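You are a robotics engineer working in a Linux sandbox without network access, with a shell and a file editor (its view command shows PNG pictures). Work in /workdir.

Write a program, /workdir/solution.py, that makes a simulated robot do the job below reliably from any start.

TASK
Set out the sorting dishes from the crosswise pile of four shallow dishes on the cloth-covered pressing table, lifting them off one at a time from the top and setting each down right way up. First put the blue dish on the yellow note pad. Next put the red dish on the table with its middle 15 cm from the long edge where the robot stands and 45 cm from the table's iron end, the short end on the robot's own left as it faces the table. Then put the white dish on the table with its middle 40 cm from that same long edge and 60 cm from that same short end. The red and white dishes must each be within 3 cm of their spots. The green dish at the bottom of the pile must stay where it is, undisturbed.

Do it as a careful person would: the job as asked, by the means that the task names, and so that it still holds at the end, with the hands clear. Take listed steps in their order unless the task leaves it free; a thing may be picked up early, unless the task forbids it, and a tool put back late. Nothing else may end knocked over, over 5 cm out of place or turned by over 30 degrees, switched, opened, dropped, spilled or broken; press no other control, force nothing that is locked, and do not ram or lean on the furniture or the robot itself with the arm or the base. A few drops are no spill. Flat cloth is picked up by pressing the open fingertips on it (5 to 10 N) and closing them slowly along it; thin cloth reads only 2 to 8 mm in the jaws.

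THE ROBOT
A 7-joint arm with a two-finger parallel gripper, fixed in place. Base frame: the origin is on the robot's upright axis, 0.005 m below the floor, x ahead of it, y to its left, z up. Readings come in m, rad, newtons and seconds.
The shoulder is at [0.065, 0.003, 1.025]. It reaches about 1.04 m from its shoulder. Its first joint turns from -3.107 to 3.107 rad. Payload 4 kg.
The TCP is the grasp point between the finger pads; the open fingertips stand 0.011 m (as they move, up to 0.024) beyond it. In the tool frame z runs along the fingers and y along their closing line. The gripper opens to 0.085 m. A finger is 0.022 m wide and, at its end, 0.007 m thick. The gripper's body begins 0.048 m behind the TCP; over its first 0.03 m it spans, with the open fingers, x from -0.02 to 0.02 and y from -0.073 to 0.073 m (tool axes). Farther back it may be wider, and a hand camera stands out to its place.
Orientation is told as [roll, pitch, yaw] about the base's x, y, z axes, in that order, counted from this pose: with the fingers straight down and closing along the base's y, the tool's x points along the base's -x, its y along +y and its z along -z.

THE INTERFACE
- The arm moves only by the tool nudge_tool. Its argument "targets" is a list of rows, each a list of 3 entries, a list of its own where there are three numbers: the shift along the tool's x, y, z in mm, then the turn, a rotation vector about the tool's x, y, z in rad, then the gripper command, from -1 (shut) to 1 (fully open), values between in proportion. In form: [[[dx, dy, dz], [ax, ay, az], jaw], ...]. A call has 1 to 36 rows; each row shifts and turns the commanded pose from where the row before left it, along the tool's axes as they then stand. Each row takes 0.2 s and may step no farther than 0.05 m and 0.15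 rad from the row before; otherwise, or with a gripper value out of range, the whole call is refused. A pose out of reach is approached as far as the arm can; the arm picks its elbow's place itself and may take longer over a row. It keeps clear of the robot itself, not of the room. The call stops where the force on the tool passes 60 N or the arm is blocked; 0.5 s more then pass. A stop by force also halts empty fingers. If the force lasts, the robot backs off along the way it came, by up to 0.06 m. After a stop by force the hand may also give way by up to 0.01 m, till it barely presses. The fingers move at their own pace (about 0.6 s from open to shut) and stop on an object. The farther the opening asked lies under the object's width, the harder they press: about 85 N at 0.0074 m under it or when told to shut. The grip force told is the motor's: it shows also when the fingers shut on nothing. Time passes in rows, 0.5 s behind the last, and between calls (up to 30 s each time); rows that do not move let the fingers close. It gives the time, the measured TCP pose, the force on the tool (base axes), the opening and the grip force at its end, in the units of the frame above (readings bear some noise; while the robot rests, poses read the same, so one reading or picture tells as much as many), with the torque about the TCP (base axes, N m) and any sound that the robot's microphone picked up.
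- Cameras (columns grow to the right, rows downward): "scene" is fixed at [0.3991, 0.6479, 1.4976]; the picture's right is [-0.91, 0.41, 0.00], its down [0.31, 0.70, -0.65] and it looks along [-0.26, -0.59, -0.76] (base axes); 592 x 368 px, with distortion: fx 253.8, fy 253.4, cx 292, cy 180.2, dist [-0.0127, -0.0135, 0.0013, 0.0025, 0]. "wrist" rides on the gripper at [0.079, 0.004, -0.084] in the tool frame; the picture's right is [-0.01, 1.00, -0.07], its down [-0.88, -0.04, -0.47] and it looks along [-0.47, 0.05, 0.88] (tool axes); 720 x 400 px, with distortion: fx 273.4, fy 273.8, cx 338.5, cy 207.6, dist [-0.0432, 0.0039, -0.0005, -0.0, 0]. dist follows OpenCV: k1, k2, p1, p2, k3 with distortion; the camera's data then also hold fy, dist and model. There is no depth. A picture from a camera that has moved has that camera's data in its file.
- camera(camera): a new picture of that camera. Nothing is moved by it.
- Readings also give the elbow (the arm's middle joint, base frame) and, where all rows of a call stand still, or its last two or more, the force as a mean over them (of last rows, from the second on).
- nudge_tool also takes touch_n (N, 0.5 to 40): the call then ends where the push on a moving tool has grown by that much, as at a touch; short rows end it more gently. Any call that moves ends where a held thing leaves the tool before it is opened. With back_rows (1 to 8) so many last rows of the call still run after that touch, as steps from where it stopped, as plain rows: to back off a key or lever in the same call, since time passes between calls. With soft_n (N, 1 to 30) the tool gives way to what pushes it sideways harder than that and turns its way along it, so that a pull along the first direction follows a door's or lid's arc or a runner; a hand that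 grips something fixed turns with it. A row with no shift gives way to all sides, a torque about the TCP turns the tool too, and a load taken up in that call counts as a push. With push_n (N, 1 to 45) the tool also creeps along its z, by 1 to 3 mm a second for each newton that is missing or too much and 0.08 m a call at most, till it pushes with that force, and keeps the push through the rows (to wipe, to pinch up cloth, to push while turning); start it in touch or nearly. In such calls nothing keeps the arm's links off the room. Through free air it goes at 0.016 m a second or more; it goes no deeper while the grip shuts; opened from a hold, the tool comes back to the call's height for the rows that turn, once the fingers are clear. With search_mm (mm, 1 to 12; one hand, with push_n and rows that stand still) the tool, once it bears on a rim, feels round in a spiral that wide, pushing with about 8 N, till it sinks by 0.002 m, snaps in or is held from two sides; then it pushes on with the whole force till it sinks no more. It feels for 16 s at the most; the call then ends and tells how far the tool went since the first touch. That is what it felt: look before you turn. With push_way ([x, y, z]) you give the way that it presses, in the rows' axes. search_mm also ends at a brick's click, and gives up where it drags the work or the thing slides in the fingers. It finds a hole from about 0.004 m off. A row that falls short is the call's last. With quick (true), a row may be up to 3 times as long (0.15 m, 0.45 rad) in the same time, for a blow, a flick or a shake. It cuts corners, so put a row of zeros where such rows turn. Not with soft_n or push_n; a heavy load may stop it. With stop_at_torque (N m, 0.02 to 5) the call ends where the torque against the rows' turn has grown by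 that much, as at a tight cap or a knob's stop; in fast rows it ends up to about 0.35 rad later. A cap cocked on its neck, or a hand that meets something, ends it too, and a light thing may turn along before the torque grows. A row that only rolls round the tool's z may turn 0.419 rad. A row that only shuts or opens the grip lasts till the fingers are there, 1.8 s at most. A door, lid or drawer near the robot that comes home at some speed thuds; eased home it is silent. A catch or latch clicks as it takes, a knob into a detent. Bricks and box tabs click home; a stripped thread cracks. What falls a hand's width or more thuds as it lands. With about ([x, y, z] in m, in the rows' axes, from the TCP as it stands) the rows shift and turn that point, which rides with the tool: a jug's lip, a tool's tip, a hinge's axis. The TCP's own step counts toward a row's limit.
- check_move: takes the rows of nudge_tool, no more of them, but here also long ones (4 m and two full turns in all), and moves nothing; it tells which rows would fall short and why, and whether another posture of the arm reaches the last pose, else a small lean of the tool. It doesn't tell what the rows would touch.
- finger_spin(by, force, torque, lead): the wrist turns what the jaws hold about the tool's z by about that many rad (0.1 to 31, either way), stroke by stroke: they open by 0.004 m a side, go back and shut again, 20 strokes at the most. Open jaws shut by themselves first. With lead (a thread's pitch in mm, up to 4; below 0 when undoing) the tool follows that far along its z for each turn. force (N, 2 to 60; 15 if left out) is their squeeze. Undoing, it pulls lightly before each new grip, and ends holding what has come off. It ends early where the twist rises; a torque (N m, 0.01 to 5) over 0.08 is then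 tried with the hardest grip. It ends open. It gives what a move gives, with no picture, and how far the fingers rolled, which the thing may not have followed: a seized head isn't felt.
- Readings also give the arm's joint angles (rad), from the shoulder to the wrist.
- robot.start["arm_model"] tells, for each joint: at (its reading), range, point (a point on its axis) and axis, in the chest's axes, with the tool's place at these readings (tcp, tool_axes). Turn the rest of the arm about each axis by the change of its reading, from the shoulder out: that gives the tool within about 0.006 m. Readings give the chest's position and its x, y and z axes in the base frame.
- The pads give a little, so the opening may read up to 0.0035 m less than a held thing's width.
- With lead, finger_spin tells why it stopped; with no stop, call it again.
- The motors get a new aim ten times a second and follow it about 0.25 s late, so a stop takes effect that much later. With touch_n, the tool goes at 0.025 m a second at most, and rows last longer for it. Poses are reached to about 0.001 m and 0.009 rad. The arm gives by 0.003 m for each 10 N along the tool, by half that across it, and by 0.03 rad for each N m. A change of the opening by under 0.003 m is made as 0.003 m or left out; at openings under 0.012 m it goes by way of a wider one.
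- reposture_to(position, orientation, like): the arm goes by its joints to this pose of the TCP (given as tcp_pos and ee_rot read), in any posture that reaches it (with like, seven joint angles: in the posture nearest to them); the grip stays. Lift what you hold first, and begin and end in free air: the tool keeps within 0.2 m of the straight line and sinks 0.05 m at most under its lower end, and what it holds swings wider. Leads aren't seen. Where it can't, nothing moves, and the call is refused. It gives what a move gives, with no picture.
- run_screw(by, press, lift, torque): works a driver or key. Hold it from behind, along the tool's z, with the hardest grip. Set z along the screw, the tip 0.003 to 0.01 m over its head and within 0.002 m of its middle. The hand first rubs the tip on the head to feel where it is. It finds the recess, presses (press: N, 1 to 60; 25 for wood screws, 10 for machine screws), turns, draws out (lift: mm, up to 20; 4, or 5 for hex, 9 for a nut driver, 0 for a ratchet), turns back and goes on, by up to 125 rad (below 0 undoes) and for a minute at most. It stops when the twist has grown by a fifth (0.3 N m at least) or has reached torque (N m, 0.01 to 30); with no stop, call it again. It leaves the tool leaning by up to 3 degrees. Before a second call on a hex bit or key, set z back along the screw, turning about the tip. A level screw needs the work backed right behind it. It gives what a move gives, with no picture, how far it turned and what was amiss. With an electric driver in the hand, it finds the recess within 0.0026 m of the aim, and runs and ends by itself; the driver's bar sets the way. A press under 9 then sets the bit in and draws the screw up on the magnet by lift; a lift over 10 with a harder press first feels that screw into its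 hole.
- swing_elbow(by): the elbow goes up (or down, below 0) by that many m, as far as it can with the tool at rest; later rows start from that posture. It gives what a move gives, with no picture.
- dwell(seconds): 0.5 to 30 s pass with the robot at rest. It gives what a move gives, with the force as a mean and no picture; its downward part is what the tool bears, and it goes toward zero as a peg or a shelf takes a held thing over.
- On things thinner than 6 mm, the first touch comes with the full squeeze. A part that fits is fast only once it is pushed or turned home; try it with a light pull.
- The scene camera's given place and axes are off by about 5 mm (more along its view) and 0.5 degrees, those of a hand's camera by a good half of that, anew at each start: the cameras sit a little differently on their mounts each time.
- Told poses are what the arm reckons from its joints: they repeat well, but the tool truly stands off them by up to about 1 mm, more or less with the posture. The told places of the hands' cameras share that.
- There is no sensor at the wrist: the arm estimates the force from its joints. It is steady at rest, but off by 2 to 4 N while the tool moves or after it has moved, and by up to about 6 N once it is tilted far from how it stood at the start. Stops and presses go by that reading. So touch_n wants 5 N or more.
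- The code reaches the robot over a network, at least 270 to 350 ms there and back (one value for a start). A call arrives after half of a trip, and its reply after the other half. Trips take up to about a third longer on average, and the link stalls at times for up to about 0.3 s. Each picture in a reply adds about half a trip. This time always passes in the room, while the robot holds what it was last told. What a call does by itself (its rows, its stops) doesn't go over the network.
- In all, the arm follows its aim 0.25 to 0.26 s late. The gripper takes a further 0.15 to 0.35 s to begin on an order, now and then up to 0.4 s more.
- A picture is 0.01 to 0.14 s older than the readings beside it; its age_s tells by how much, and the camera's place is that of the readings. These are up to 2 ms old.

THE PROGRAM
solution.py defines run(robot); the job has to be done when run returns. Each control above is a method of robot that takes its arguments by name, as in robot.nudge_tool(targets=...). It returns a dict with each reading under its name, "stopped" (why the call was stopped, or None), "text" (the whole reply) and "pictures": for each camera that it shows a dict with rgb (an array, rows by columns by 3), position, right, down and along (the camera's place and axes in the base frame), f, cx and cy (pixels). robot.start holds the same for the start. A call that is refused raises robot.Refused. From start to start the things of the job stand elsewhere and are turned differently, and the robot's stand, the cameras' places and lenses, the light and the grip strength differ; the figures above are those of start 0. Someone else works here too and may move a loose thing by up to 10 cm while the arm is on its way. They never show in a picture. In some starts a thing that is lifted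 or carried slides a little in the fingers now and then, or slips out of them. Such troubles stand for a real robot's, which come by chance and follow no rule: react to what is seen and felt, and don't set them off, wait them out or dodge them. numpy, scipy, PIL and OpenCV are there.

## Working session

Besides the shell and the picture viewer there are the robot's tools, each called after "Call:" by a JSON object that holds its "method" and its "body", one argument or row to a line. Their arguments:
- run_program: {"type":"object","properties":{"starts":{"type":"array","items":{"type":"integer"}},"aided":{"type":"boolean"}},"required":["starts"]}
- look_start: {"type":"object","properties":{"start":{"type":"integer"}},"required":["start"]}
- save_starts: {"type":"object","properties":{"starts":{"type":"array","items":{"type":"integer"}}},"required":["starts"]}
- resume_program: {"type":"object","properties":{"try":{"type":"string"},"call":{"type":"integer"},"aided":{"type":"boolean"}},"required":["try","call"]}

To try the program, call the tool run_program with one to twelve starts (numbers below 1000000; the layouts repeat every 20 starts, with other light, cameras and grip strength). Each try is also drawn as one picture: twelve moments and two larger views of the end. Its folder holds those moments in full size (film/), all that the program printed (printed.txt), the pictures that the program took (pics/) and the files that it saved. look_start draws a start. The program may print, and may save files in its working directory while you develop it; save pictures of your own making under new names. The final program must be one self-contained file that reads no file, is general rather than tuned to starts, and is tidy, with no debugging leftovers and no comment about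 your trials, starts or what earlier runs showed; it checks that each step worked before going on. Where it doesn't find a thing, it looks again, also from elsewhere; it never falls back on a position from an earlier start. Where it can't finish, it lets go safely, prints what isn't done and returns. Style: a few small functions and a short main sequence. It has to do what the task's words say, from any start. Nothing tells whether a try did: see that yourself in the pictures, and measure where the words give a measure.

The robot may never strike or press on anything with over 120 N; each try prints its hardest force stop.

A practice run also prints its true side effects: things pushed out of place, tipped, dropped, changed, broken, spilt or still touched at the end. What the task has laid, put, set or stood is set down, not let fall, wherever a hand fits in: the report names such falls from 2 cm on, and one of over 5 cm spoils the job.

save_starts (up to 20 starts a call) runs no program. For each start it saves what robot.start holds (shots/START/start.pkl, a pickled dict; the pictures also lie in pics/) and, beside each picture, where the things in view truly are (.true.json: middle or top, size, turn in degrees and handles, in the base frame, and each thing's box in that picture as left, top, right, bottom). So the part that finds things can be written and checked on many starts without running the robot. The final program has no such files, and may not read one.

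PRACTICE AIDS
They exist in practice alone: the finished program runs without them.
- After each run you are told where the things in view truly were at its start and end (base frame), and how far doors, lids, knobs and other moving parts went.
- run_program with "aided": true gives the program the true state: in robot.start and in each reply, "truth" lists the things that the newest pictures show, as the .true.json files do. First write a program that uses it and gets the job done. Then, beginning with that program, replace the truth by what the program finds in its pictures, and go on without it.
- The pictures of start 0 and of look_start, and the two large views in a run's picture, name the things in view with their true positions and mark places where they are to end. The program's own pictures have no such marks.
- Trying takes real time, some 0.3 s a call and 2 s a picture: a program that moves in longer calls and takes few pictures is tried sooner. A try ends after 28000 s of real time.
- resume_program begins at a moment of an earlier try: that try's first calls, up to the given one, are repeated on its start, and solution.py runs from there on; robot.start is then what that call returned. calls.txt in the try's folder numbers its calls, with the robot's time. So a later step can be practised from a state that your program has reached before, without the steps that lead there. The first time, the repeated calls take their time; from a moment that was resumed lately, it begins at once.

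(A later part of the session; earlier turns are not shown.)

View /workdir/runs/028_start215/film.png

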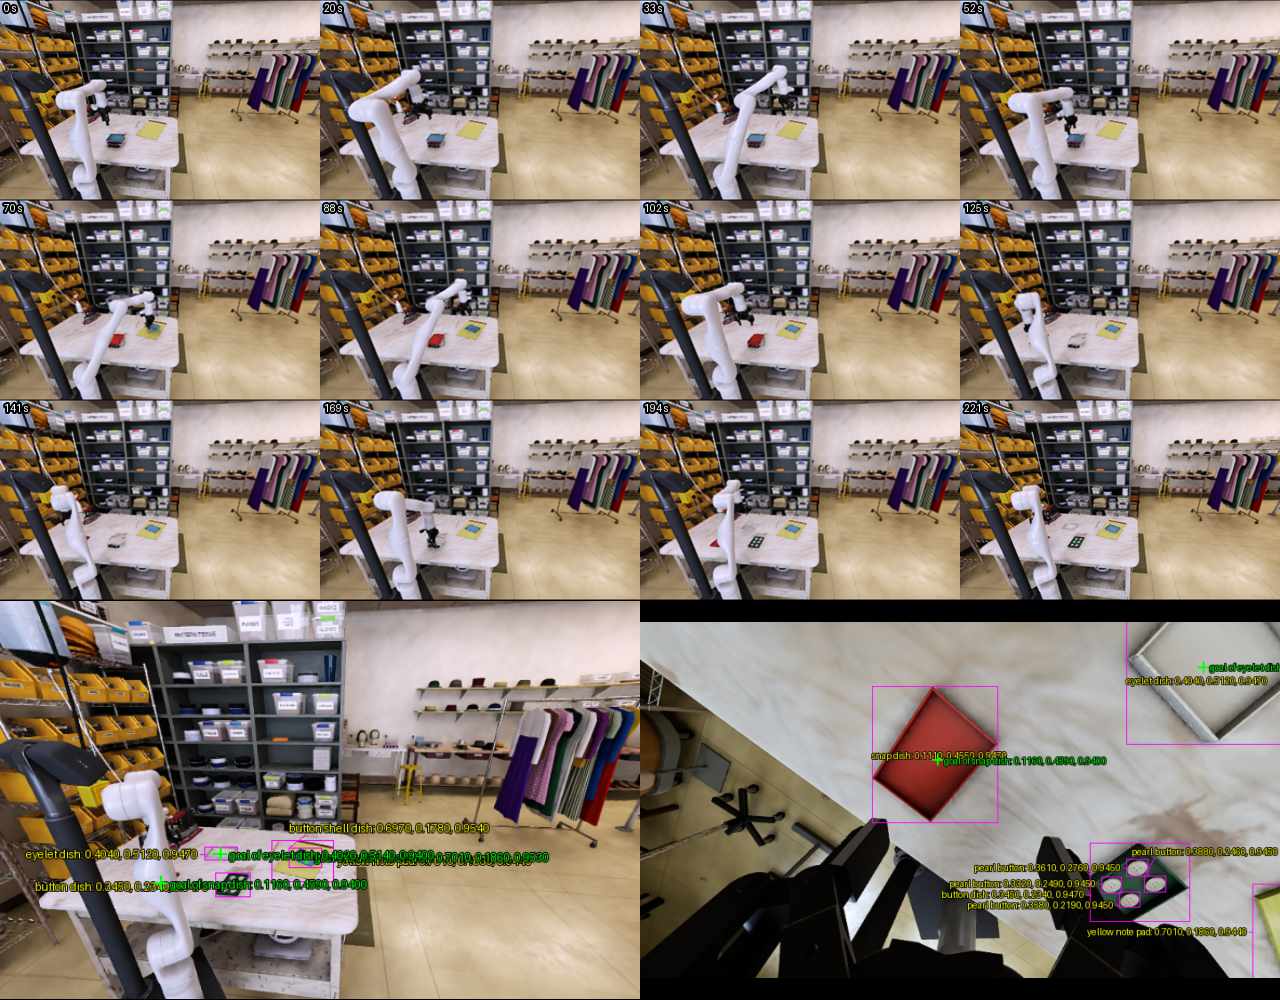

